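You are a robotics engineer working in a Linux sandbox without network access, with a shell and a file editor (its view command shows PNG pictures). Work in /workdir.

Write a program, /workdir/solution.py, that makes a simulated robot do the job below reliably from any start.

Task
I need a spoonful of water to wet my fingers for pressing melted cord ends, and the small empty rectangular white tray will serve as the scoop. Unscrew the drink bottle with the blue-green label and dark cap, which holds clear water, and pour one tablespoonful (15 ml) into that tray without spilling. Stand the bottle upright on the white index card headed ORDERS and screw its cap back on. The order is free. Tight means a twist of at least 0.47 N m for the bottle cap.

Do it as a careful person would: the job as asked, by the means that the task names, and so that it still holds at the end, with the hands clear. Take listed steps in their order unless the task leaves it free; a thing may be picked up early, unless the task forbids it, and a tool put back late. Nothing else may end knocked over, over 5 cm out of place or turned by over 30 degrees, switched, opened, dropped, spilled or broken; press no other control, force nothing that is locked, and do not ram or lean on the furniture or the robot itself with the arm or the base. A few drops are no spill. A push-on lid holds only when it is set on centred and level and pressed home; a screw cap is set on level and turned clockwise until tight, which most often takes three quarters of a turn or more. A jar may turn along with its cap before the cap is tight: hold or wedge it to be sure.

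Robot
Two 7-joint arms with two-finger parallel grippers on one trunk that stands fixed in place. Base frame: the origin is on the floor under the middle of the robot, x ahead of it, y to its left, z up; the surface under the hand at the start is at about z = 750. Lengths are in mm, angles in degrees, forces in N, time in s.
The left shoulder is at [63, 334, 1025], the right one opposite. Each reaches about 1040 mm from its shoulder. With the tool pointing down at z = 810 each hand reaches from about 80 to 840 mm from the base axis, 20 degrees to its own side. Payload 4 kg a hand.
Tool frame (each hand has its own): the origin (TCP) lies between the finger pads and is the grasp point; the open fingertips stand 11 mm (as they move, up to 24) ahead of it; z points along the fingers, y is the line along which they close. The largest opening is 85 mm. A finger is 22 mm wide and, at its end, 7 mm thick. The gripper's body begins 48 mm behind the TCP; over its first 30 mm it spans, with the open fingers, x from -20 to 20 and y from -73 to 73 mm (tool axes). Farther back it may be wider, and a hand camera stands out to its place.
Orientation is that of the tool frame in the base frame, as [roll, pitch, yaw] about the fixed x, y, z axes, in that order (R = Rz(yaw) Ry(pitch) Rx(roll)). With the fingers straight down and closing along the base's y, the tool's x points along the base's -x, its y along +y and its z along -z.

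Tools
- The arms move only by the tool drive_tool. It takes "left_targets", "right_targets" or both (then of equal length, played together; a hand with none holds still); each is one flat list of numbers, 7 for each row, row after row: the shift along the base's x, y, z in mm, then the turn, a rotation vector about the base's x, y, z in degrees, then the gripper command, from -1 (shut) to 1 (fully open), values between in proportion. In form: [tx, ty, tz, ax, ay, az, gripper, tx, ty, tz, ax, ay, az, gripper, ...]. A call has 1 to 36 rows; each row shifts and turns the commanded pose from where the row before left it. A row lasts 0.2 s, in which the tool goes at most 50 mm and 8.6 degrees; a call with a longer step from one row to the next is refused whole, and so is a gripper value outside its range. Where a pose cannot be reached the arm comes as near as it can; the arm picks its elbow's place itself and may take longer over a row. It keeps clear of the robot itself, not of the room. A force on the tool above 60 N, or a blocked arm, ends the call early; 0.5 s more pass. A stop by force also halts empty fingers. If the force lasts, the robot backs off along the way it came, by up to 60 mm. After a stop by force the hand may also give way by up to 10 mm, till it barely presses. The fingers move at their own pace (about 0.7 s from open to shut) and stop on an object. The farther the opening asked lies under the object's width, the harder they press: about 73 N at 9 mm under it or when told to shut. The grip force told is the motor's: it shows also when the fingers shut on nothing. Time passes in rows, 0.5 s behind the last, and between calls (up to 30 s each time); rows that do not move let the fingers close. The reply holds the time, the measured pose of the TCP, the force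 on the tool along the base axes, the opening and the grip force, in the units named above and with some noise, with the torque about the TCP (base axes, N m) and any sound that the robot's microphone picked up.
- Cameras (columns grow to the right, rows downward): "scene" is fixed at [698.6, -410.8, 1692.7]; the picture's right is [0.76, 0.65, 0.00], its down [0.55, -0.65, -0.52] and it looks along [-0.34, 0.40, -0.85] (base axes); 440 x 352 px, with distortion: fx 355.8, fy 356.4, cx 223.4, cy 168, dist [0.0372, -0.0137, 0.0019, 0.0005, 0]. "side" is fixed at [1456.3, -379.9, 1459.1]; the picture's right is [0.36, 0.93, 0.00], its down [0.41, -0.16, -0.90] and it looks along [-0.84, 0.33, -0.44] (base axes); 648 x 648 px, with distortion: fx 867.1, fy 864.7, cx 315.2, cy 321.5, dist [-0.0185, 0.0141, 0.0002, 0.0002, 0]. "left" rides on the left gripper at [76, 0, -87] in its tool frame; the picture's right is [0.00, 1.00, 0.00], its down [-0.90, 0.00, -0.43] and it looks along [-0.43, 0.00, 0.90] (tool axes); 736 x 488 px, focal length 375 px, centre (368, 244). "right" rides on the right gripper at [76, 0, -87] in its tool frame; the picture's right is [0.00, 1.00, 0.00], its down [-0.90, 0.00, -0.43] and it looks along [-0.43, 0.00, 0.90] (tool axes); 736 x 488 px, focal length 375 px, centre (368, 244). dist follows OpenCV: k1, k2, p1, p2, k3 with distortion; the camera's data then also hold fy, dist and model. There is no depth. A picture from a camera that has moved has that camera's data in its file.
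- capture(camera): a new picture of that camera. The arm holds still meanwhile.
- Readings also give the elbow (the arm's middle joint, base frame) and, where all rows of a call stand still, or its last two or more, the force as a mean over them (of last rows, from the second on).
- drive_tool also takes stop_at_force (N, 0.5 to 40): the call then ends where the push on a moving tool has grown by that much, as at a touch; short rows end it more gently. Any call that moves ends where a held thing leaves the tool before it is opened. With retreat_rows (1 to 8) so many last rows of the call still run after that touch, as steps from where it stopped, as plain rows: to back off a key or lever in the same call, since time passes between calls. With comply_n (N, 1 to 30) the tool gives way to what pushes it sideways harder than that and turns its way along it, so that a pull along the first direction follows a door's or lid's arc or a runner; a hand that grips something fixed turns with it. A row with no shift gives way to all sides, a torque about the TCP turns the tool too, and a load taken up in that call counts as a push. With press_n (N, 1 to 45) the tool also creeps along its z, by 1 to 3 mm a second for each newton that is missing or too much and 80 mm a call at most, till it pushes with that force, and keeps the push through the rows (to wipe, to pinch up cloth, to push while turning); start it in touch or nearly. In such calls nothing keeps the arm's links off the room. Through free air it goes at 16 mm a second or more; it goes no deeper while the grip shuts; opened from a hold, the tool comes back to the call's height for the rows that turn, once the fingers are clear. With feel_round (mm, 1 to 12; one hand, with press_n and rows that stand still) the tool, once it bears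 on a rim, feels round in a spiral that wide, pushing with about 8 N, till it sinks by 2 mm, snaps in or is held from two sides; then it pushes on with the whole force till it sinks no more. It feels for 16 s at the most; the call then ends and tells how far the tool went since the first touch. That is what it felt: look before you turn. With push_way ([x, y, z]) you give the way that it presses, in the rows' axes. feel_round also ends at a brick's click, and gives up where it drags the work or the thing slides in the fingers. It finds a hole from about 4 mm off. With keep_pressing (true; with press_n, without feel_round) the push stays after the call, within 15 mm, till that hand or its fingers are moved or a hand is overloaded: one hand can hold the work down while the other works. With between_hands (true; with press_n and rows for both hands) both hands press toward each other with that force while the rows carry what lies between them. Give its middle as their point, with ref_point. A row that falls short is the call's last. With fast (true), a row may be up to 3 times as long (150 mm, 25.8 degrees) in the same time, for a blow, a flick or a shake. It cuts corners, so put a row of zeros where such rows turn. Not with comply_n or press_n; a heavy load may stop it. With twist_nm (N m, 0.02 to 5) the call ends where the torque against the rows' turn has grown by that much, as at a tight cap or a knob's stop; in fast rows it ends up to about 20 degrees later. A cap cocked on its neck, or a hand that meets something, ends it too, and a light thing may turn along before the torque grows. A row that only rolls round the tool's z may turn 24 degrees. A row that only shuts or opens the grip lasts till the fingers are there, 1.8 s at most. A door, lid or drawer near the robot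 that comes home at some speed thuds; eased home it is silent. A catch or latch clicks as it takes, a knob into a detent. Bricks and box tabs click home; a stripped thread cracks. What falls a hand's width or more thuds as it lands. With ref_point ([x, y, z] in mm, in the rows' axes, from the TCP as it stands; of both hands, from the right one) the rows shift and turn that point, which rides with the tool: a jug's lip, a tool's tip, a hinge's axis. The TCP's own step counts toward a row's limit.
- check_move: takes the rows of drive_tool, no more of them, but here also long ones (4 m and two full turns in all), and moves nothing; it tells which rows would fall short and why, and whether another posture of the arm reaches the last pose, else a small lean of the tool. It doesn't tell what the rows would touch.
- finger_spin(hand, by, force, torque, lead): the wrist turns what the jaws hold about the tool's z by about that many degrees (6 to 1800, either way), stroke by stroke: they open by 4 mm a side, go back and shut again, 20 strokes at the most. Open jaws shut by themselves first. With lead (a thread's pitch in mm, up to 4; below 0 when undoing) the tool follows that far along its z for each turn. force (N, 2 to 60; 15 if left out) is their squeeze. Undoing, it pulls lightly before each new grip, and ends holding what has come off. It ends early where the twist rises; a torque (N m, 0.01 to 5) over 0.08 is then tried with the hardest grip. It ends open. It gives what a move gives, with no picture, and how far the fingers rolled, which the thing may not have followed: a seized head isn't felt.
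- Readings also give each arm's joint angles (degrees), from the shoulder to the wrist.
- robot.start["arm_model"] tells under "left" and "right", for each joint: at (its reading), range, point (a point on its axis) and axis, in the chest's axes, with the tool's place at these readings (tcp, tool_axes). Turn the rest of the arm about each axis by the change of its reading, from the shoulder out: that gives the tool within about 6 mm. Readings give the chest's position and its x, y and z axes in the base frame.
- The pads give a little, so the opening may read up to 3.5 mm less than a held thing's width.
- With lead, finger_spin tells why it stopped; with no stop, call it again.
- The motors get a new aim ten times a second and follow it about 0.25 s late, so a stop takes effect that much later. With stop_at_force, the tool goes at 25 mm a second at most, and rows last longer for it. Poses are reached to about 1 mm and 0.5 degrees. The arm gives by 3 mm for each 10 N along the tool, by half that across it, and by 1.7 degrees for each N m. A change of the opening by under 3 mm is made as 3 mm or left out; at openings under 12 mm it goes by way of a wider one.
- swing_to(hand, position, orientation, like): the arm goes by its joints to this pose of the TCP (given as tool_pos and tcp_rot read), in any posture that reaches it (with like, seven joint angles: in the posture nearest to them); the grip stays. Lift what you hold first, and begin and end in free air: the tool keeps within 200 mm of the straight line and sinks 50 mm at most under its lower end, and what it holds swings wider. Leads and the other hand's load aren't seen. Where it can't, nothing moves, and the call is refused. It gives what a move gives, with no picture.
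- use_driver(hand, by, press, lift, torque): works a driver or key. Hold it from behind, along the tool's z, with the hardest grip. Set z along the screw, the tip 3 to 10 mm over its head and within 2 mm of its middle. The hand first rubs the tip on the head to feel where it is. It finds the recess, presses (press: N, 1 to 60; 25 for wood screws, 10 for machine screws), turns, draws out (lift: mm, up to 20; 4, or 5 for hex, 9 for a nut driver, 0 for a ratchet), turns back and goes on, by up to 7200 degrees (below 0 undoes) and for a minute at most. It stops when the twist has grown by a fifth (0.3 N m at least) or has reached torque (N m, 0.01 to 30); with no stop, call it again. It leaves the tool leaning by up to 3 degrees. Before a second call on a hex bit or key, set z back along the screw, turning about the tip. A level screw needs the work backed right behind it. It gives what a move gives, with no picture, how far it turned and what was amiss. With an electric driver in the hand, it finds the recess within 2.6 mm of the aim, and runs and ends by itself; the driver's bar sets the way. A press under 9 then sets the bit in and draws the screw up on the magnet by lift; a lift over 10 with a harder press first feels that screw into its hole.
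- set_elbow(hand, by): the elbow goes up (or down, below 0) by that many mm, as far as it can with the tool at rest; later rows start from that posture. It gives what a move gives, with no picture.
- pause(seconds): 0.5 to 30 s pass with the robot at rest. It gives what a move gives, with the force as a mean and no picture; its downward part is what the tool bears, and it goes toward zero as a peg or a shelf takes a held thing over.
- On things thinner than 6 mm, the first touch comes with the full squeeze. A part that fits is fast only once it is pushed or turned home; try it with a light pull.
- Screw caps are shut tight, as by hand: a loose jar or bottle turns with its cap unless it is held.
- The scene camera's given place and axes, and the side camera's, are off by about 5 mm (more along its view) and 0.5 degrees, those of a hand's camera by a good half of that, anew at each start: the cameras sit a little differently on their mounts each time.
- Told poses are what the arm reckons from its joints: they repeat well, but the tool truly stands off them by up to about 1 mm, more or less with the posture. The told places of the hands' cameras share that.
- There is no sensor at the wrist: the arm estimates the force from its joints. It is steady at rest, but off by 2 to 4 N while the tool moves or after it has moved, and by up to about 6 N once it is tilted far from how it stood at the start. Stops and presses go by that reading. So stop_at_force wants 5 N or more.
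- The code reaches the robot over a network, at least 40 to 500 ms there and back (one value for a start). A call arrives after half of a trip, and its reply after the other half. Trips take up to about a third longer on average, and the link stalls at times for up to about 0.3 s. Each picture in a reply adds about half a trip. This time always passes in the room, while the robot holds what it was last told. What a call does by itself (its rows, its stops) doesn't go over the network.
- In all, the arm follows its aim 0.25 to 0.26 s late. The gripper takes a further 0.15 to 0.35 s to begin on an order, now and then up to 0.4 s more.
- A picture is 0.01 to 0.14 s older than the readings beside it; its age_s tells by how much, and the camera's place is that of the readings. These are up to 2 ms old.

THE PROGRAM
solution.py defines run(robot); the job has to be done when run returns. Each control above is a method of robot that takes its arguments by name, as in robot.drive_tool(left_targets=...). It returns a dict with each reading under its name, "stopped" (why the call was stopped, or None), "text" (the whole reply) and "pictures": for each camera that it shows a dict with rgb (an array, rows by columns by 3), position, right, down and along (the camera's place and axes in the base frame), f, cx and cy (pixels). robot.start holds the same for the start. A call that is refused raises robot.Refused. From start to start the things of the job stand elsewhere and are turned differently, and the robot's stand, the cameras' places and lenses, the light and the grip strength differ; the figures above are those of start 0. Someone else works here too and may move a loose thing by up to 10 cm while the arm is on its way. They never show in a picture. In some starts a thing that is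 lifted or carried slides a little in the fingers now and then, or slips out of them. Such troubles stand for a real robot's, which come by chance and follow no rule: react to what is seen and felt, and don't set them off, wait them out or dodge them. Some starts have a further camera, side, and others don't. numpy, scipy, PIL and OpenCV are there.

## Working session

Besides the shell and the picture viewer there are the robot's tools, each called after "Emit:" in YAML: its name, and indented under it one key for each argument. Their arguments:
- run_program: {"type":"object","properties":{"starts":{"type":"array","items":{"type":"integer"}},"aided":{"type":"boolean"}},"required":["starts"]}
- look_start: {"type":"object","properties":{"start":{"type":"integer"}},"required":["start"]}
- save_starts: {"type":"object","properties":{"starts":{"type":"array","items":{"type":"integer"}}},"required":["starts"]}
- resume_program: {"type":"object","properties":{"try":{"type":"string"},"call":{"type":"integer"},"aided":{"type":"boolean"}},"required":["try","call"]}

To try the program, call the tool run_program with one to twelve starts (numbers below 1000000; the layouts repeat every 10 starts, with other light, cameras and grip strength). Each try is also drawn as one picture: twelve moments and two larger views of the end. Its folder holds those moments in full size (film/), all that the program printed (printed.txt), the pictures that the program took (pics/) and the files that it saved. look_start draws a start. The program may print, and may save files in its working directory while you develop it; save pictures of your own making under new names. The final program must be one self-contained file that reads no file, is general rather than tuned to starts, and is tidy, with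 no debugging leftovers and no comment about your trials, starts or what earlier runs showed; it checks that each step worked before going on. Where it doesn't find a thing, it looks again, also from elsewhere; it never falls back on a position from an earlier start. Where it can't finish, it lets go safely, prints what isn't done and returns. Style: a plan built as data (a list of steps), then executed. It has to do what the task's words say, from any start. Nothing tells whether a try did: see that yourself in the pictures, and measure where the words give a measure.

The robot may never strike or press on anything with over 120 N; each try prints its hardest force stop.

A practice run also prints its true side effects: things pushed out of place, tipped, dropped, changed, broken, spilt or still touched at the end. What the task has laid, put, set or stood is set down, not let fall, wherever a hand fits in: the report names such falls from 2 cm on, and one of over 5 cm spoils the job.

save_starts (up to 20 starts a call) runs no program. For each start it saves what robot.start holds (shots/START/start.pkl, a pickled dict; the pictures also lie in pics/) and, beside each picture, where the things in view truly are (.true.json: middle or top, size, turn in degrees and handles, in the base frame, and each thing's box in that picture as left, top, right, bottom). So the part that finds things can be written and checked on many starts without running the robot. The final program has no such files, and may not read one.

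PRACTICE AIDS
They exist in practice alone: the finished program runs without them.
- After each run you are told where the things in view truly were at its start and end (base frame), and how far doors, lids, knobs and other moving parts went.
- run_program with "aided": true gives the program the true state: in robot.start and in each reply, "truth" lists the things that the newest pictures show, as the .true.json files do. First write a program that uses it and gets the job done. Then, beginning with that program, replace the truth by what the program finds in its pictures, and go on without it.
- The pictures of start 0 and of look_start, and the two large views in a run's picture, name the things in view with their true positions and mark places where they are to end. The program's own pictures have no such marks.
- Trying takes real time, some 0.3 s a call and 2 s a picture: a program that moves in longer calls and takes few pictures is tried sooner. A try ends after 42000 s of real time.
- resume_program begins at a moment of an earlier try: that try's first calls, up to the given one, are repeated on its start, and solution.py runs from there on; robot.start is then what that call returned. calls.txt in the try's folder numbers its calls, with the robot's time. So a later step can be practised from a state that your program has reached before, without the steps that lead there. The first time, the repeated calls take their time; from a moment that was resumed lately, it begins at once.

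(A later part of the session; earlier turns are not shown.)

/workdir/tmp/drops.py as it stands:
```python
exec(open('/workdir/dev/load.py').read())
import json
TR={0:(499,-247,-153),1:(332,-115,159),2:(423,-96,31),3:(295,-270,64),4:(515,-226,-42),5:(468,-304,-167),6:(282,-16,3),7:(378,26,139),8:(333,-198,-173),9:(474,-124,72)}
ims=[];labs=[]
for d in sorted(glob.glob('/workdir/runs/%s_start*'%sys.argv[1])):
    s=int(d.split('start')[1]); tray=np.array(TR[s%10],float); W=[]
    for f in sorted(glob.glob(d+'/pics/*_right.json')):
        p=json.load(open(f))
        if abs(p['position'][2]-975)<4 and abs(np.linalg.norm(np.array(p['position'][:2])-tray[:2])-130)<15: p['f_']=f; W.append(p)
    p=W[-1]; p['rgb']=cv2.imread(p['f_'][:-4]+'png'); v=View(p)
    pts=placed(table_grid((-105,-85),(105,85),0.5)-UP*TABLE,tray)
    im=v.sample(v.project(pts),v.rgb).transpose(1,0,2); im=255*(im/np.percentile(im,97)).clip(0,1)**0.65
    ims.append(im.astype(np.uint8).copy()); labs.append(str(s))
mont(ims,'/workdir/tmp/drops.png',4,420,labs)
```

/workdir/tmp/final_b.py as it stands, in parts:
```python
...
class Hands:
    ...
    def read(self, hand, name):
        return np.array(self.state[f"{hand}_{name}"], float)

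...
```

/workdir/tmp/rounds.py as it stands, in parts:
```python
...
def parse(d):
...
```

```bash
cd /workdir; grep -n -i "spin" runs/032_start147/out.txt | head -30
```

```text
12:spin -720 it has come off its thread and is still held | -360.0 strokes: 3 z 219.89999999999998
59:spin 900 the twist at the wrist rose to the torque asked for | 261.0 strokes: 4 z 209.10000000000002
```

```bash
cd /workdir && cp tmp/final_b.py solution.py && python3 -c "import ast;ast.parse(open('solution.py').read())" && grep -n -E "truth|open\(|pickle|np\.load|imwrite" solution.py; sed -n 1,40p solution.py
```

```text
"""Pour a tablespoonful of water from the teal-labelled bottle into the white tray, screw the cap
back on and stand the bottle on the ORDERS card.

The left hand holds the bottle, pours in short sips and gauges the water level with its camera. The
right hand handles the cap and watches the puddle in the tray. Lengths are in mm and angles in degrees.
"""
import cv2
import numpy as np
from scipy import ndimage, optimize, spatial
from scipy.spatial.transform import Rotation

TABLE = 750.0
UP = np.array([0.0, 0.0, 1.0])
CAMERA_IN_TOOL = np.array([76.0, 0.0, -87.0])

BOTTLE_HEIGHT, BOTTLE_RADIUS, MOUTH_RADIUS = 204.0, 37.0, 17.0
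COLLAR_HEIGHT, COLLAR_RADIUS = 191.0, 19.4
LABEL_FOOT, LABEL_RADIUS = 94.0, 35.8
# What the bottle holds by the apparent height of the water's edge, which seems lower in the two grooves.
WATER_HEIGHTS = (20.0, 25.5, 28.9, 32.3, 45.5, 48.9, 52.3, 60.0)
WATER_ML = (84.7, 107.5, 124.9, 134.0, 188.8, 206.3, 215.4, 247.3)
CAP_HEIGHT, CAP_TOP, CAP_RADIUS = 15.0, 207.0, 20.5
TRAY_SIZE, TRAY_HEIGHT, TRAY_CORNER = (120.0, 85.0), 18.0, 12.0
CARD_SIZE = (127.0, 76.0)
CLUTTER_HEIGHT = 95.0


class Failed(Exception):
    """A step could not be done."""


# ---------------------------------------------------------------- geometry

def heading(azimuth):
    return np.array([np.cos(np.radians(azimuth)), np.sin(np.radians(azimuth)), 0.0])


def azimuth_of(vector):
    return np.degrees(np.arctan2(vector[1], vector[0]))
```

Emit:
run_program:
  starts: [152,153,154,155,156,157,158,159,160,161,162,163]

```text
start 152: the program ran to its end; ended at 601 s after 242 calls; force stops 0; side effects: none; picture: runs/033_start152/film.png
truly, at the start (base frame, mm): sports drink bottle middle [501.0, 56.0, 852.0], turned 73.0 degrees; bead tray middle [423.0, -96.0, 759.0], turned 31.0 degrees; index card middle [416.0, 293.0, 751.0], turned -145.0 degrees; bottle cap middle [501.0, 56.0, 950.0], turned 73.0 degrees; shaker lid middle [656.0, 148.0, 831.0], turned -70.0 degrees; salt dial middle [657.0, 148.0, 830.0], turned to 0.0 degrees (shut 0.0, open 90.0); shaker lid middle [627.0, 185.0, 831.0], turned -52.0 degrees; pepper dial middle [626.0, 186.0, 830.0], turned to 90.0 degrees (shut 0.0, open 90.0); left sunglasses arm middle [696.0, -24.0, 773.0], turned to -0.0 degrees (shut 0.0, open 82.0); paracord middle [580.0, 103.0, 753.0]; right sunglasses arm middle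 [711.0, -144.0, 773.0], turned to 0.0 degrees (shut 0.0, open 90.0); salt shaker middle [656.0, 148.0, 791.0], turned -70.0 degrees
truly, at the end (base frame, mm): sports drink bottle middle [414.0, 295.0, 854.0], turned 108.0 degrees; bead tray middle [423.0, -96.0, 759.0], turned 31.0 degrees; index card middle [416.0, 293.0, 751.0], turned -145.0 degrees; bottle cap middle [414.0, 295.0, 952.0], turned 5.0 degrees; paracord offcut middle [516.0, 476.0, 752.0]; paracord offcut middle [521.0, -506.0, 752.0]; paracord middle [603.0, -365.0, 753.0]; shaker lid middle [627.0, 185.0, 831.0], turned -52.0 degrees; pepper dial middle [626.0, 186.0, 830.0], turned to 90.0 degrees (shut 0.0, open 90.0)
truly, parts that move: salt dial turns from 0 (shut) to 90 (open) degrees: 0 at the start, 0 to 0 on the way, 0 at the end; pepper dial turns from 0 (shut) to 90 (open) degrees: 90 at the start, 90 to 90 on the way, 90 at the end; left sunglasses arm turns from 0 (shut) to 82 (open) degrees: -0 at the start, -0 to -0 on the way, -0 at the end; right sunglasses arm turns from 0 (shut) to 90 (open) degrees: 0 at the start, 0 to 0 on the way, 0 at the end; gas lever slides from 0 (shut) to 3 (open) mm: -0 at the start, -0 to -0 on the way, -0 at the end; spark wheel turns from 0 (shut) to 360 (open) degrees: 0 at the start, 0 to 0 on the way, 0 at the end
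By the water level, 14.4 ml are in the tray.

start 153: the program ran to its end; ended at 565 s after 275 calls; force stops 0; side effects: none; picture: runs/033_start153/film.png
truly, at the start (base frame, mm): sports drink bottle middle [490.0, -19.0, 852.0], turned 40.0 degrees; bead tray middle [295.0, -270.0, 759.0], turned 64.0 degrees; index card middle [370.0, 280.0, 751.0], turned -89.0 degrees; bottle cap middle [490.0, -19.0, 950.0], turned 40.0 degrees; shaker lid middle [627.0, 185.0, 831.0], turned -52.0 degrees; pepper dial middle [626.0, 186.0, 830.0], turned to 90.0 degrees (shut 0.0, open 90.0); shaker lid middle [656.0, 148.0, 831.0], turned -70.0 degrees; salt dial middle [657.0, 148.0, 830.0], turned to 0.0 degrees (shut 0.0, open 90.0); pepper shaker middle [627.0, 185.0, 791.0], turned -52.0 degrees; paracord middle [580.0, 103.0, 753.0]; salt shaker middle [656.0, 148.0, 791.0], turned -70.0 degrees
truly, at the end (base frame, mm): sports drink bottle middle [370.0, 280.0, 854.0], turned 90.0 degrees; bead tray middle [295.0, -270.0, 759.0], turned 64.0 degrees; index card middle [370.0, 280.0, 751.0], turned -89.0 degrees; bottle cap middle [370.0, 280.0, 952.0], turned -16.0 degrees; paracord offcut middle [516.0, 476.0, 752.0]; paracord offcut middle [521.0, -506.0, 752.0]; paracord middle [603.0, -365.0, 753.0]; shaker lid middle [627.0, 185.0, 831.0], turned -52.0 degrees; pepper dial middle [626.0, 186.0, 830.0], turned to 90.0 degrees (shut 0.0, open 90.0)
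truly, parts that move: pepper dial turns from 0 (shut) to 90 (open) degrees: 90 at the start, 90 to 90 on the way, 90 at the end; salt dial turns from 0 (shut) to 90 (open) degrees: 0 at the start, 0 to 0 on the way, 0 at the end; right sunglasses arm turns from 0 (shut) to 90 (open) degrees: 0 at the start, 0 to 0 on the way, 0 at the end; left sunglasses arm turns from 0 (shut) to 82 (open) degrees: -0 at the start, -0 to -0 on the way, -0 at the end; gas lever slides from 0 (shut) to 3 (open) mm: -0 at the start, -0 to -0 on the way, -0 at the end; spark wheel turns from 0 (shut) to 360 (open) degrees: 0 at the start, 0 to 0 on the way, 0 at the end
By the water level, 14.3 ml are in the tray.

start 154: the program ran to its end; ended at 572 s after 238 calls; force stops 0; side effects: none; picture: runs/033_start154/film.png
truly, at the start (base frame, mm): sports drink bottle middle [532.0, -56.0, 852.0], turned -63.0 degrees; bead tray middle [515.0, -226.0, 759.0], turned -42.0 degrees; index card middle [367.0, 30.0, 751.0], turned -113.0 degrees; bottle cap middle [532.0, -56.0, 950.0], turned -63.0 degrees; shaker lid middle [677.0, 135.0, 831.0], turned -52.0 degrees; pepper dial middle [676.0, 136.0, 830.0], turned to 90.0 degrees (shut 0.0, open 90.0); shaker lid middle [706.0, 98.0, 831.0], turned -70.0 degrees; salt dial middle [707.0, 98.0, 830.0], turned to 0.0 degrees (shut 0.0, open 90.0); pepper shaker middle [677.0, 135.0, 791.0], turned -52.0 degrees; paracord middle [630.0, 53.0, 753.0]; salt shaker middle [706.0, 98.0, 791.0], turned -70.0 degrees
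truly, at the end (base frame, mm): sports drink bottle middle [367.0, 30.0, 854.0], turned -69.0 degrees; bead tray middle [515.0, -226.0, 759.0], turned -42.0 degrees; index card middle [367.0, 30.0, 751.0], turned -113.0 degrees; paracord offcut middle [566.0, 426.0, 752.0]; bottle cap middle [367.0, 30.0, 952.0], turned -165.0 degrees; paracord middle [653.0, -415.0, 753.0]
truly, parts that move: pepper dial turns from 0 (shut) to 90 (open) degrees: 90 at the start, 90 to 90 on the way, 90 at the end; salt dial turns from 0 (shut) to 90 (open) degrees: 0 at the start, 0 to 0 on the way, 0 at the end; left sunglasses arm turns from 0 (shut) to 82 (open) degrees: -0 at the start, -0 to -0 on the way, -0 at the end; right sunglasses arm turns from 0 (shut) to 90 (open) degrees: 0 at the start, 0 to 0 on the way, 0 at the end; gas lever slides from 0 (shut) to 3 (open) mm: -0 at the start, -0 to -0 on the way, -0 at the end; spark wheel turns from 0 (shut) to 360 (open) degrees: 0 at the start, 0 to 0 on the way, 0 at the end
By the water level, 14.5 ml are in the tray.

start 155: the program ran to its end; ended at 735 s after 309 calls; force stops 0; side effects: none; picture: runs/033_start155/film.png
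truly, at the start (base frame, mm): sports drink bottle middle [511.0, -101.0, 852.0], turned -177.0 degrees; bead tray middle [468.0, -304.0, 759.0], turned -167.0 degrees; index card middle [420.0, 321.0, 751.0], turned 84.0 degrees; bottle cap middle [511.0, -101.0, 950.0], turned -177.0 degrees; shaker lid middle [627.0, 135.0, 831.0], turned -52.0 degrees; pepper dial middle [626.0, 136.0, 830.0], turned to 90.0 degrees (shut 0.0, open 90.0); shaker lid middle [656.0, 98.0, 831.0], turned -70.0 degrees; salt dial middle [657.0, 98.0, 830.0], turned to 0.0 degrees (shut 0.0, open 90.0); paracord middle [580.0, 53.0, 753.0]; pepper shaker middle [627.0, 135.0, 791.0], turned -52.0 degrees
truly, at the end (base frame, mm): sports drink bottle middle [420.0, 319.0, 854.0], turned -143.0 degrees; bead tray middle [468.0, -304.0, 759.0], turned -167.0 degrees; index card middle [420.0, 321.0, 751.0], turned 84.0 degrees; bottle cap middle [420.0, 319.0, 952.0], turned 131.0 degrees; paracord offcut middle [516.0, 426.0, 752.0]; paracord middle [603.0, -415.0, 753.0]; paracord offcut middle [521.0, -556.0, 752.0]
truly, parts that move: pepper dial turns from 0 (shut) to 90 (open) degrees: 90 at the start, 90 to 90 on the way, 90 at the end; salt dial turns from 0 (shut) to 90 (open) degrees: 0 at the start, 0 to 0 on the way, 0 at the end; left sunglasses arm turns from 0 (shut) to 82 (open) degrees: -0 at the start, -0 to -0 on the way, -0 at the end; right sunglasses arm turns from 0 (shut) to 90 (open) degrees: 0 at the start, 0 to 0 on the way, 0 at the end; gas lever slides from 0 (shut) to 3 (open) mm: -0 at the start, -0 to -0 on the way, -0 at the end; spark wheel turns from 0 (shut) to 360 (open) degrees: 0 at the start, 0 to 0 on the way, 0 at the end
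By the water level, 14.8 ml are in the tray.

start 156: the program ran to its end; ended at 543 s after 262 calls; force stops 0; side effects: none; picture: runs/033_start156/film.png
truly, at the start (base frame, mm): sports drink bottle middle [496.0, 129.0, 852.0], turned 72.0 degrees; bead tray middle [282.0, -16.0, 759.0], turned 3.0 degrees; index card middle [310.0, 253.0, 751.0], turned -27.0 degrees; bottle cap middle [496.0, 129.0, 950.0], turned 72.0 degrees; paracord offcut middle [516.0, 476.0, 752.0]; shaker lid middle [627.0, 185.0, 831.0], turned -52.0 degrees; pepper dial middle [626.0, 186.0, 830.0], turned to 90.0 degrees (shut 0.0, open 90.0); shaker lid middle [656.0, 148.0, 831.0], turned -70.0 degrees; salt dial middle [657.0, 148.0, 830.0], turned to 0.0 degrees (shut 0.0, open 90.0); left sunglasses arm middle [696.0, -24.0, 773.0], turned to -0.0 degrees (shut 0.0, open 82.0); paracord middle [580.0, 103.0, 753.0]; green plunger middle [645.0, 612.0, 756.0], slid to -0.0 (shut 0.0, open 4.0); right sunglasses arm middle [711.0, -144.0, 773.0], turned to 0.0 degrees (shut 0.0, open 90.0); cord lock middle [655.0, 608.0, 756.0], turned -115.0 degrees; pepper shaker middle [627.0, 185.0, 791.0], turned -52.0 degrees; salt shaker middle [656.0, 148.0, 791.0], turned -70.0 degrees
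truly, at the end (base frame, mm): sports drink bottle middle [307.0, 252.0, 854.0], turned 81.0 degrees; bead tray middle [282.0, -16.0, 759.0], turned 3.0 degrees; index card middle [310.0, 253.0, 751.0], turned -27.0 degrees; bottle cap middle [307.0, 252.0, 952.0], turned -3.0 degrees; paracord offcut middle [516.0, 476.0, 752.0]; paracord offcut middle [521.0, -506.0, 752.0]; paracord middle [603.0, -365.0, 753.0]; shaker lid middle [627.0, 185.0, 831.0], turned -52.0 degrees; pepper dial middle [626.0, 186.0, 830.0], turned to 90.0 degrees (shut 0.0, open 90.0)
truly, parts that move: pepper dial turns from 0 (shut) to 90 (open) degrees: 90 at the start, 90 to 90 on the way, 90 at the end; salt dial turns from 0 (shut) to 90 (open) degrees: 0 at the start, 0 to 0 on the way, 0 at the end; left sunglasses arm turns from 0 (shut) to 82 (open) degrees: -0 at the start, -0 to -0 on the way, -0 at the end; green plunger slides from 0 (shut) to 4 (open) mm: -0 at the start, -0 to -0 on the way, -0 at the end; right sunglasses arm turns from 0 (shut) to 90 (open) degrees: 0 at the start, 0 to 0 on the way, 0 at the end; spark wheel turns from 0 (shut) to 360 (open) degrees: 0 at the start, 0 to 0 on the way, 0 at the end
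By the water level, 14.7 ml are in the tray.

start 157: the program ran to its end; ended at 646 s after 286 calls; force stops 0; side effects: none; picture: runs/033_start157/film.png
truly, at the start (base frame, mm): sports drink bottle middle [540.0, 141.0, 852.0], turned 52.0 degrees; bead tray middle [378.0, 26.0, 759.0], turned 139.0 degrees; index card middle [415.0, 443.0, 751.0], turned -133.0 degrees; bottle cap middle [540.0, 141.0, 950.0], turned 52.0 degrees; paracord middle [630.0, 153.0, 753.0]; shaker lid middle [677.0, 235.0, 831.0], turned -52.0 degrees; pepper dial middle [676.0, 236.0, 830.0], turned to 90.0 degrees (shut 0.0, open 90.0); shaker lid middle [706.0, 198.0, 831.0], turned -70.0 degrees; salt dial middle [707.0, 198.0, 830.0], turned to 0.0 degrees (shut 0.0, open 90.0)
truly, at the end (base frame, mm): sports drink bottle middle [417.0, 441.0, 854.0], turned 116.0 degrees; bead tray middle [378.0, 26.0, 759.0], turned 139.0 degrees; index card middle [416.0, 440.0, 751.0], turned -133.0 degrees; bottle cap middle [417.0, 441.0, 952.0], turned 12.0 degrees; paracord offcut middle [571.0, -456.0, 752.0]; paracord offcut middle [566.0, 526.0, 752.0]; shaker lid middle [677.0, 235.0, 831.0], turned -52.0 degrees; pepper dial middle [676.0, 236.0, 830.0], turned to 90.0 degrees (shut 0.0, open 90.0)
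truly, parts that move: pepper dial turns from 0 (shut) to 90 (open) degrees: 90 at the start, 90 to 90 on the way, 90 at the end; salt dial turns from 0 (shut) to 90 (open) degrees: 0 at the start, 0 to 0 on the way, 0 at the end; left sunglasses arm turns from 0 (shut) to 82 (open) degrees: -0 at the start, -0 to -0 on the way, -0 at the end; right sunglasses arm turns from 0 (shut) to 90 (open) degrees: 0 at the start, 0 to 0 on the way, 0 at the end; gas lever slides from 0 (shut) to 3 (open) mm: -0 at the start, -0 to -0 on the way, -0 at the end
By the water level, 15.0 ml are in the tray.

start 158: the program ran to its end; ended at 692 s after 281 calls; force stops 0; side effects: none; picture: runs/033_start158/film.png
truly, at the start (base frame, mm): sports drink bottle middle [542.0, -49.0, 852.0], turned 158.0 degrees; bead tray middle [333.0, -198.0, 759.0], turned -173.0 degrees; index card middle [459.0, 321.0, 751.0], turned -60.0 degrees; bottle cap middle [542.0, -49.0, 950.0], turned 158.0 degrees
truly, at the end (base frame, mm): sports drink bottle middle [463.0, 322.0, 854.0], turned 174.0 degrees; bead tray middle [333.0, -198.0, 759.0], turned -173.0 degrees; index card middle [459.0, 321.0, 751.0], turned -60.0 degrees; bottle cap middle [463.0, 322.0, 952.0], turned 90.0 degrees; paracord offcut middle [566.0, 426.0, 752.0]; paracord offcut middle [571.0, -556.0, 752.0]; paracord middle [653.0, -415.0, 753.0]
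truly, parts that move: pepper dial turns from 0 (shut) to 90 (open) degrees: 90 at the start, 90 to 90 on the way, 90 at the end; salt dial turns from 0 (shut) to 90 (open) degrees: 0 at the start, 0 to 0 on the way, 0 at the end; left sunglasses arm turns from 0 (shut) to 82 (open) degrees: -0 at the start, -0 to -0 on the way, -0 at the end; right sunglasses arm turns from 0 (shut) to 90 (open) degrees: 0 at the start, 0 to 0 on the way, 0 at the end; gas lever slides from 0 (shut) to 3 (open) mm: -0 at the start, -0 to -0 on the way, -0 at the end; spark wheel turns from 0 (shut) to 360 (open) degrees: 0 at the start, 0 to 0 on the way, 0 at the end
By the water level, 16.4 ml are in the tray.

start 159: the program ran to its end; ended at 502 s after 208 calls; force stops 0; side effects: none; picture: runs/033_start159/film.png
truly, at the start (base frame, mm): sports drink bottle middle [494.0, 22.0, 852.0], turned 161.0 degrees; bead tray middle [474.0, -124.0, 759.0], turned 72.0 degrees; index card middle [286.0, 25.0, 751.0], turned 105.0 degrees; bottle cap middle [494.0, 22.0, 950.0], turned 161.0 degrees; shaker lid middle [627.0, 185.0, 831.0], turned -52.0 degrees; pepper dial middle [626.0, 186.0, 830.0], turned to 90.0 degrees (shut 0.0, open 90.0); shaker lid middle [656.0, 148.0, 831.0], turned -70.0 degrees; salt dial middle [657.0, 148.0, 830.0], turned to 0.0 degrees (shut 0.0, open 90.0); pepper shaker middle [627.0, 185.0, 791.0], turned -52.0 degrees; paracord middle [580.0, 103.0, 753.0]; salt shaker middle [656.0, 148.0, 791.0], turned -70.0 degrees
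truly, at the end (base frame, mm): sports drink bottle middle [280.0, 25.0, 854.0], turned 143.0 degrees; bead tray middle [474.0, -124.0, 759.0], turned 72.0 degrees; index card middle [286.0, 25.0, 751.0], turned 105.0 degrees; paracord offcut middle [516.0, 476.0, 752.0]; paracord offcut middle [521.0, -506.0, 752.0]; paracord middle [603.0, -365.0, 753.0]; shaker lid middle [627.0, 185.0, 831.0], turned -52.0 degrees; pepper dial middle [626.0, 186.0, 830.0], turned to 90.0 degrees (shut 0.0, open 90.0)
truly, parts that move: pepper dial turns from 0 (shut) to 90 (open) degrees: 90 at the start, 90 to 90 on the way, 90 at the end; salt dial turns from 0 (shut) to 90 (open) degrees: 0 at the start, 0 to 0 on the way, 0 at the end; right sunglasses arm turns from 0 (shut) to 90 (open) degrees: 0 at the start, 0 to 0 on the way, 0 at the end; left sunglasses arm turns from 0 (shut) to 82 (open) degrees: -0 at the start, -0 to -0 on the way, -0 at the end; gas lever slides from 0 (shut) to 3 (open) mm: -0 at the start, -0 to -0 on the way, -0 at the end; spark wheel turns from 0 (shut) to 360 (open) degrees: 0 at the start, 0 to 0 on the way, 0 at the end
By the water level, 15.7 ml are in the tray.

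start 160: the program ran to its end; ended at 698 s after 364 calls; force stops 0; side effects: none; picture: runs/033_start160/film.png
truly, at the start (base frame, mm): sports drink bottle middle [522.0, -91.0, 852.0], turned 133.0 degrees; bead tray middle [499.0, -247.0, 759.0], turned -153.0 degrees; index card middle [421.0, 361.0, 751.0], turned -162.0 degrees; bottle cap middle [522.0, -91.0, 950.0], turned 133.0 degrees; shaker lid middle [677.0, 185.0, 831.0], turned -52.0 degrees; pepper dial middle [676.0, 186.0, 830.0], turned to 90.0 degrees (shut 0.0, open 90.0); shaker lid middle [706.0, 148.0, 831.0], turned -70.0 degrees; salt dial middle [707.0, 148.0, 830.0], turned to 0.0 degrees (shut 0.0, open 90.0); paracord middle [630.0, 103.0, 753.0]; pepper shaker middle [677.0, 185.0, 791.0], turned -52.0 degrees; salt shaker middle [706.0, 148.0, 791.0], turned -70.0 degrees; left sunglasses arm middle [746.0, -24.0, 773.0], turned to -0.0 degrees (shut 0.0, open 82.0)
truly, at the end (base frame, mm): sports drink bottle middle [419.0, 362.0, 854.0], turned -170.0 degrees; bead tray middle [499.0, -247.0, 759.0], turned -153.0 degrees; index card middle [421.0, 361.0, 751.0], turned -162.0 degrees; bottle cap middle [419.0, 362.0, 952.0], turned 83.0 degrees; paracord offcut middle [566.0, 476.0, 752.0]; paracord offcut middle [571.0, -506.0, 752.0]; paracord middle [653.0, -365.0, 753.0]
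truly, parts that move: pepper dial turns from 0 (shut) to 90 (open) degrees: 90 at the start, 90 to 90 on the way, 90 at the end; salt dial turns from 0 (shut) to 90 (open) degrees: 0 at the start, 0 to 0 on the way, 0 at the end; left sunglasses arm turns from 0 (shut) to 82 (open) degrees: -0 at the start, -0 to -0 on the way, -0 at the end; right sunglasses arm turns from 0 (shut) to 90 (open) degrees: 0 at the start, 0 to 0 on the way, 0 at the end; gas lever slides from 0 (shut) to 3 (open) mm: -0 at the start, -0 to -0 on the way, -0 at the end; spark wheel turns from 0 (shut) to 360 (open) degrees: 0 at the start, 0 to 0 on the way, 0 at the end
By the water level, 14.9 ml are in the tray.

start 161: the program ran to its end; ended at 478 s after 188 calls; force stops 0; side effects: none; picture: runs/033_start161/film.png
truly, at the start (base frame, mm): sports drink bottle middle [520.0, 50.0, 852.0], turned -57.0 degrees; bead tray middle [332.0, -115.0, 759.0], turned 159.0 degrees; index card middle [452.0, 343.0, 751.0], turned -115.0 degrees; bottle cap middle [520.0, 50.0, 950.0], turned -57.0 degrees; shaker lid middle [677.0, 135.0, 831.0], turned -52.0 degrees; pepper dial middle [676.0, 136.0, 830.0], turned to 90.0 degrees (shut 0.0, open 90.0); shaker lid middle [706.0, 98.0, 831.0], turned -70.0 degrees; salt dial middle [707.0, 98.0, 830.0], turned to 0.0 degrees (shut 0.0, open 90.0); paracord middle [630.0, 53.0, 753.0]; pepper shaker middle [677.0, 135.0, 791.0], turned -52.0 degrees; salt shaker middle [706.0, 98.0, 791.0], turned -70.0 degrees; left sunglasses arm middle [746.0, -74.0, 773.0], turned to -0.0 degrees (shut 0.0, open 82.0)
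truly, at the end (base frame, mm): sports drink bottle middle [453.0, 343.0, 854.0], turned -32.0 degrees; bead tray middle [332.0, -115.0, 759.0], turned 159.0 degrees; index card middle [452.0, 343.0, 751.0], turned -115.0 degrees; bottle cap middle [453.0, 343.0, 952.0], turned -121.0 degrees; paracord offcut middle [566.0, 426.0, 752.0]; paracord offcut middle [571.0, -556.0, 752.0]; paracord middle [653.0, -415.0, 753.0]
truly, parts that move: pepper dial turns from 0 (shut) to 90 (open) degrees: 90 at the start, 90 to 90 on the way, 90 at the end; salt dial turns from 0 (shut) to 90 (open) degrees: 0 at the start, 0 to 0 on the way, 0 at the end; left sunglasses arm turns from 0 (shut) to 82 (open) degrees: -0 at the start, -0 to -0 on the way, -0 at the end; right sunglasses arm turns from 0 (shut) to 90 (open) degrees: 0 at the start, 0 to 0 on the way, 0 at the end; spark wheel turns from 0 (shut) to 360 (open) degrees: 0 at the start, 0 to 0 on the way, 0 at the end
By the water level, 15.5 ml are in the tray.

start 162: the program ran to its end; ended at 537 s after 245 calls; force stops 0; side effects: none; picture: runs/033_start162/film.png
truly, at the start (base frame, mm): sports drink bottle middle [501.0, 56.0, 852.0], turned 73.0 degrees; bead tray middle [423.0, -96.0, 759.0], turned 31.0 degrees; index card middle [416.0, 293.0, 751.0], turned -145.0 degrees; bottle cap middle [501.0, 56.0, 950.0], turned 73.0 degrees; shaker lid middle [627.0, 185.0, 831.0], turned -52.0 degrees; pepper dial middle [626.0, 186.0, 830.0], turned to 90.0 degrees (shut 0.0, open 90.0); shaker lid middle [656.0, 148.0, 831.0], turned -70.0 degrees; salt dial middle [657.0, 148.0, 830.0], turned to 0.0 degrees (shut 0.0, open 90.0); pepper shaker middle [627.0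, 185.0, 791.0], turned -52.0 degrees
truly, at the end (base frame, mm): sports drink bottle middle [415.0, 291.0, 854.0], turned 109.0 degrees; bead tray middle [423.0, -96.0, 759.0], turned 31.0 degrees; index card middle [416.0, 293.0, 751.0], turned -145.0 degrees; bottle cap middle [415.0, 291.0, 952.0], turned 1.0 degrees; paracord offcut middle [516.0, 476.0, 752.0]; paracord offcut middle [521.0, -506.0, 752.0]; paracord middle [603.0, -365.0, 753.0]; shaker lid middle [627.0, 185.0, 831.0], turned -52.0 degrees; pepper dial middle [626.0, 186.0, 830.0], turned to 90.0 degrees (shut 0.0, open 90.0)
truly, parts that move: pepper dial turns from 0 (shut) to 90 (open) degrees: 90 at the start, 90 to 90 on the way, 90 at the end; salt dial turns from 0 (shut) to 90 (open) degrees: 0 at the start, 0 to 0 on the way, 0 at the end; right sunglasses arm turns from 0 (shut) to 90 (open) degrees: 0 at the start, 0 to 0 on the way, 0 at the end; left sunglasses arm turns from 0 (shut) to 82 (open) degrees: -0 at the start, -0 to -0 on the way, -0 at the end; gas lever slides from 0 (shut) to 3 (open) mm: -0 at the start, -0 to -0 on the way, -0 at the end; spark wheel turns from 0 (shut) to 360 (open) degrees: 0 at the start, 0 to 0 on the way, 0 at the end
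By the water level, 14.9 ml are in the tray.

start 163: the program ran to its end; ended at 438 s after 186 calls; force stops 0; side effects: none; picture: runs/033_start163/film.png
truly, at the start (base frame, mm): sports drink bottle middle [490.0, -19.0, 852.0], turned 40.0 degrees; bead tray middle [295.0, -270.0, 759.0], turned 64.0 degrees; index card middle [370.0, 280.0, 751.0], turned -89.0 degrees; bottle cap middle [490.0, -19.0, 950.0], turned 40.0 degrees; shaker lid middle [627.0, 185.0, 831.0], turned -52.0 degrees; pepper dial middle [626.0, 186.0, 830.0], turned to 90.0 degrees (shut 0.0, open 90.0); shaker lid middle [656.0, 148.0, 831.0], turned -70.0 degrees; salt dial middle [657.0, 148.0, 830.0], turned to 0.0 degrees (shut 0.0, open 90.0)
truly, at the end (base frame, mm): sports drink bottle middle [373.0, 288.0, 854.0], turned 69.0 degrees; bead tray middle [295.0, -270.0, 759.0], turned 64.0 degrees; index card middle [370.0, 280.0, 751.0], turned -89.0 degrees; bottle cap middle [373.0, 288.0, 952.0], turned -21.0 degrees; paracord offcut middle [516.0, 476.0, 752.0]; paracord offcut middle [521.0, -506.0, 752.0]; paracord middle [603.0, -365.0, 753.0]; shaker lid middle [627.0, 185.0, 831.0], turned -52.0 degrees; pepper dial middle [626.0, 186.0, 830.0], turned to 90.0 degrees (shut 0.0, open 90.0)
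truly, parts that move: pepper dial turns from 0 (shut) to 90 (open) degrees: 90 at the start, 90 to 90 on the way, 90 at the end; salt dial turns from 0 (shut) to 90 (open) degrees: 0 at the start, 0 to 0 on the way, 0 at the end; right sunglasses arm turns from 0 (shut) to 90 (open) degrees: 0 at the start, 0 to 0 on the way, 0 at the end; left sunglasses arm turns from 0 (shut) to 82 (open) degrees: -0 at the start, -0 to -0 on the way, -0 at the end; gas lever slides from 0 (shut) to 3 (open) mm: -0 at the start, -0 to -0 on the way, -0 at the end; spark wheel turns from 0 (shut) to 360 (open) degrees: 0 at the start, 0 to 0 on the way, 0 at the end
By the water level, 14.5 ml are in the tray.
```

```bash
cd /workdir && python3 tmp/verify.py 033; python3 tmp/drops.py 033; ls runs/033_start159 runs/033_start159/film
```

```text
152 level 14.4 wet share 0.88 same view from start True spins 2 rounds ['......', '..', '..'] depths |22 22 22 22 22 22 22 21 22 21 21 23 23
153 level 14.3 wet share 0.85 same view from start True spins 2 rounds ['.....', '...', '..'] depths |19 19 18 19 19 20 20 19 20 19 19 20 19 21 19 18 |17 16 16 16
154 level 14.5 wet share 1.00 same view from start True spins 2 rounds ['S', '.....', '...'] depths |20 20 20 20 20 20 20 20 20 20
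155 level 14.8 wet share 1.00 same view from start True spins 2 rounds ['....S', 'S', '.S', '..', '..'] depths |21 20 22 22 21 21 21 21 21 21 21 21 21 21 21 21 21 20 20 20
156 level 14.7 wet share 1.00 same view from start True spins 2 rounds ['......', '..'] depths |19 20 19 19 19 19 19 20 19 19 19 20 |17 17 18 17 |16 16 16
157 level 15.0 wet share 1.00 same view from start True spins 2 rounds ['......', '..'] depths |20 20 20 20 20 20 20 20 20 20 20 20 20 20 20 19 19 |18 19 19 19 18 |18 17 16
158 level 16.4 wet share 1.00 same view from start True spins 2 rounds ['......', '..', '..'] depths |21 21 21 21 21 21 21 21 21 20 21 21 21 21 20 21 20 20 |17 17 18 17
159 level 15.7 wet share 1.00 same view from start True spins 2 rounds ['......', '...'] depths |23 24 22 23 23 22 23 23 23 23 23
160 level 14.9 wet share 1.00 same view from start True spins 2 rounds ['......', '..', 'S', '..', '..', 'S', '..'] depths |20 19 20 19 20 19 19 20 20 19 20 20 19 20 19 19 19 19 19 18 20 20
161 level 15.5 wet share 1.00 same view from start True spins 2 rounds ['.......'] depths |18 18 19 18 19 18 18 19 19 18 18 18 18 18 18
162 level 14.9 wet share 1.00 same view from start True spins 2 rounds ['......', '..', '..'] depths |22 22 21 21 21 21 21 21 21 20 20 20 20
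163 level 14.5 wet share 0.84 same view from start True spins 2 rounds ['......'] depths |19 20 20 20 20 20 20 20 20 19 20 20 20 20 20 20
runs/033_start159:
calls.txt
film
film.png
pics
printed.txt
solution.py

runs/033_start159/film:
00_0s.png
01_27s.png
02_65s.png
03_89s.png
04_107s.png
05_161s.png
06_206s.png
07_242s.png
08_285s.png
09_338s.png
10_444s.png
11_502s.png
```

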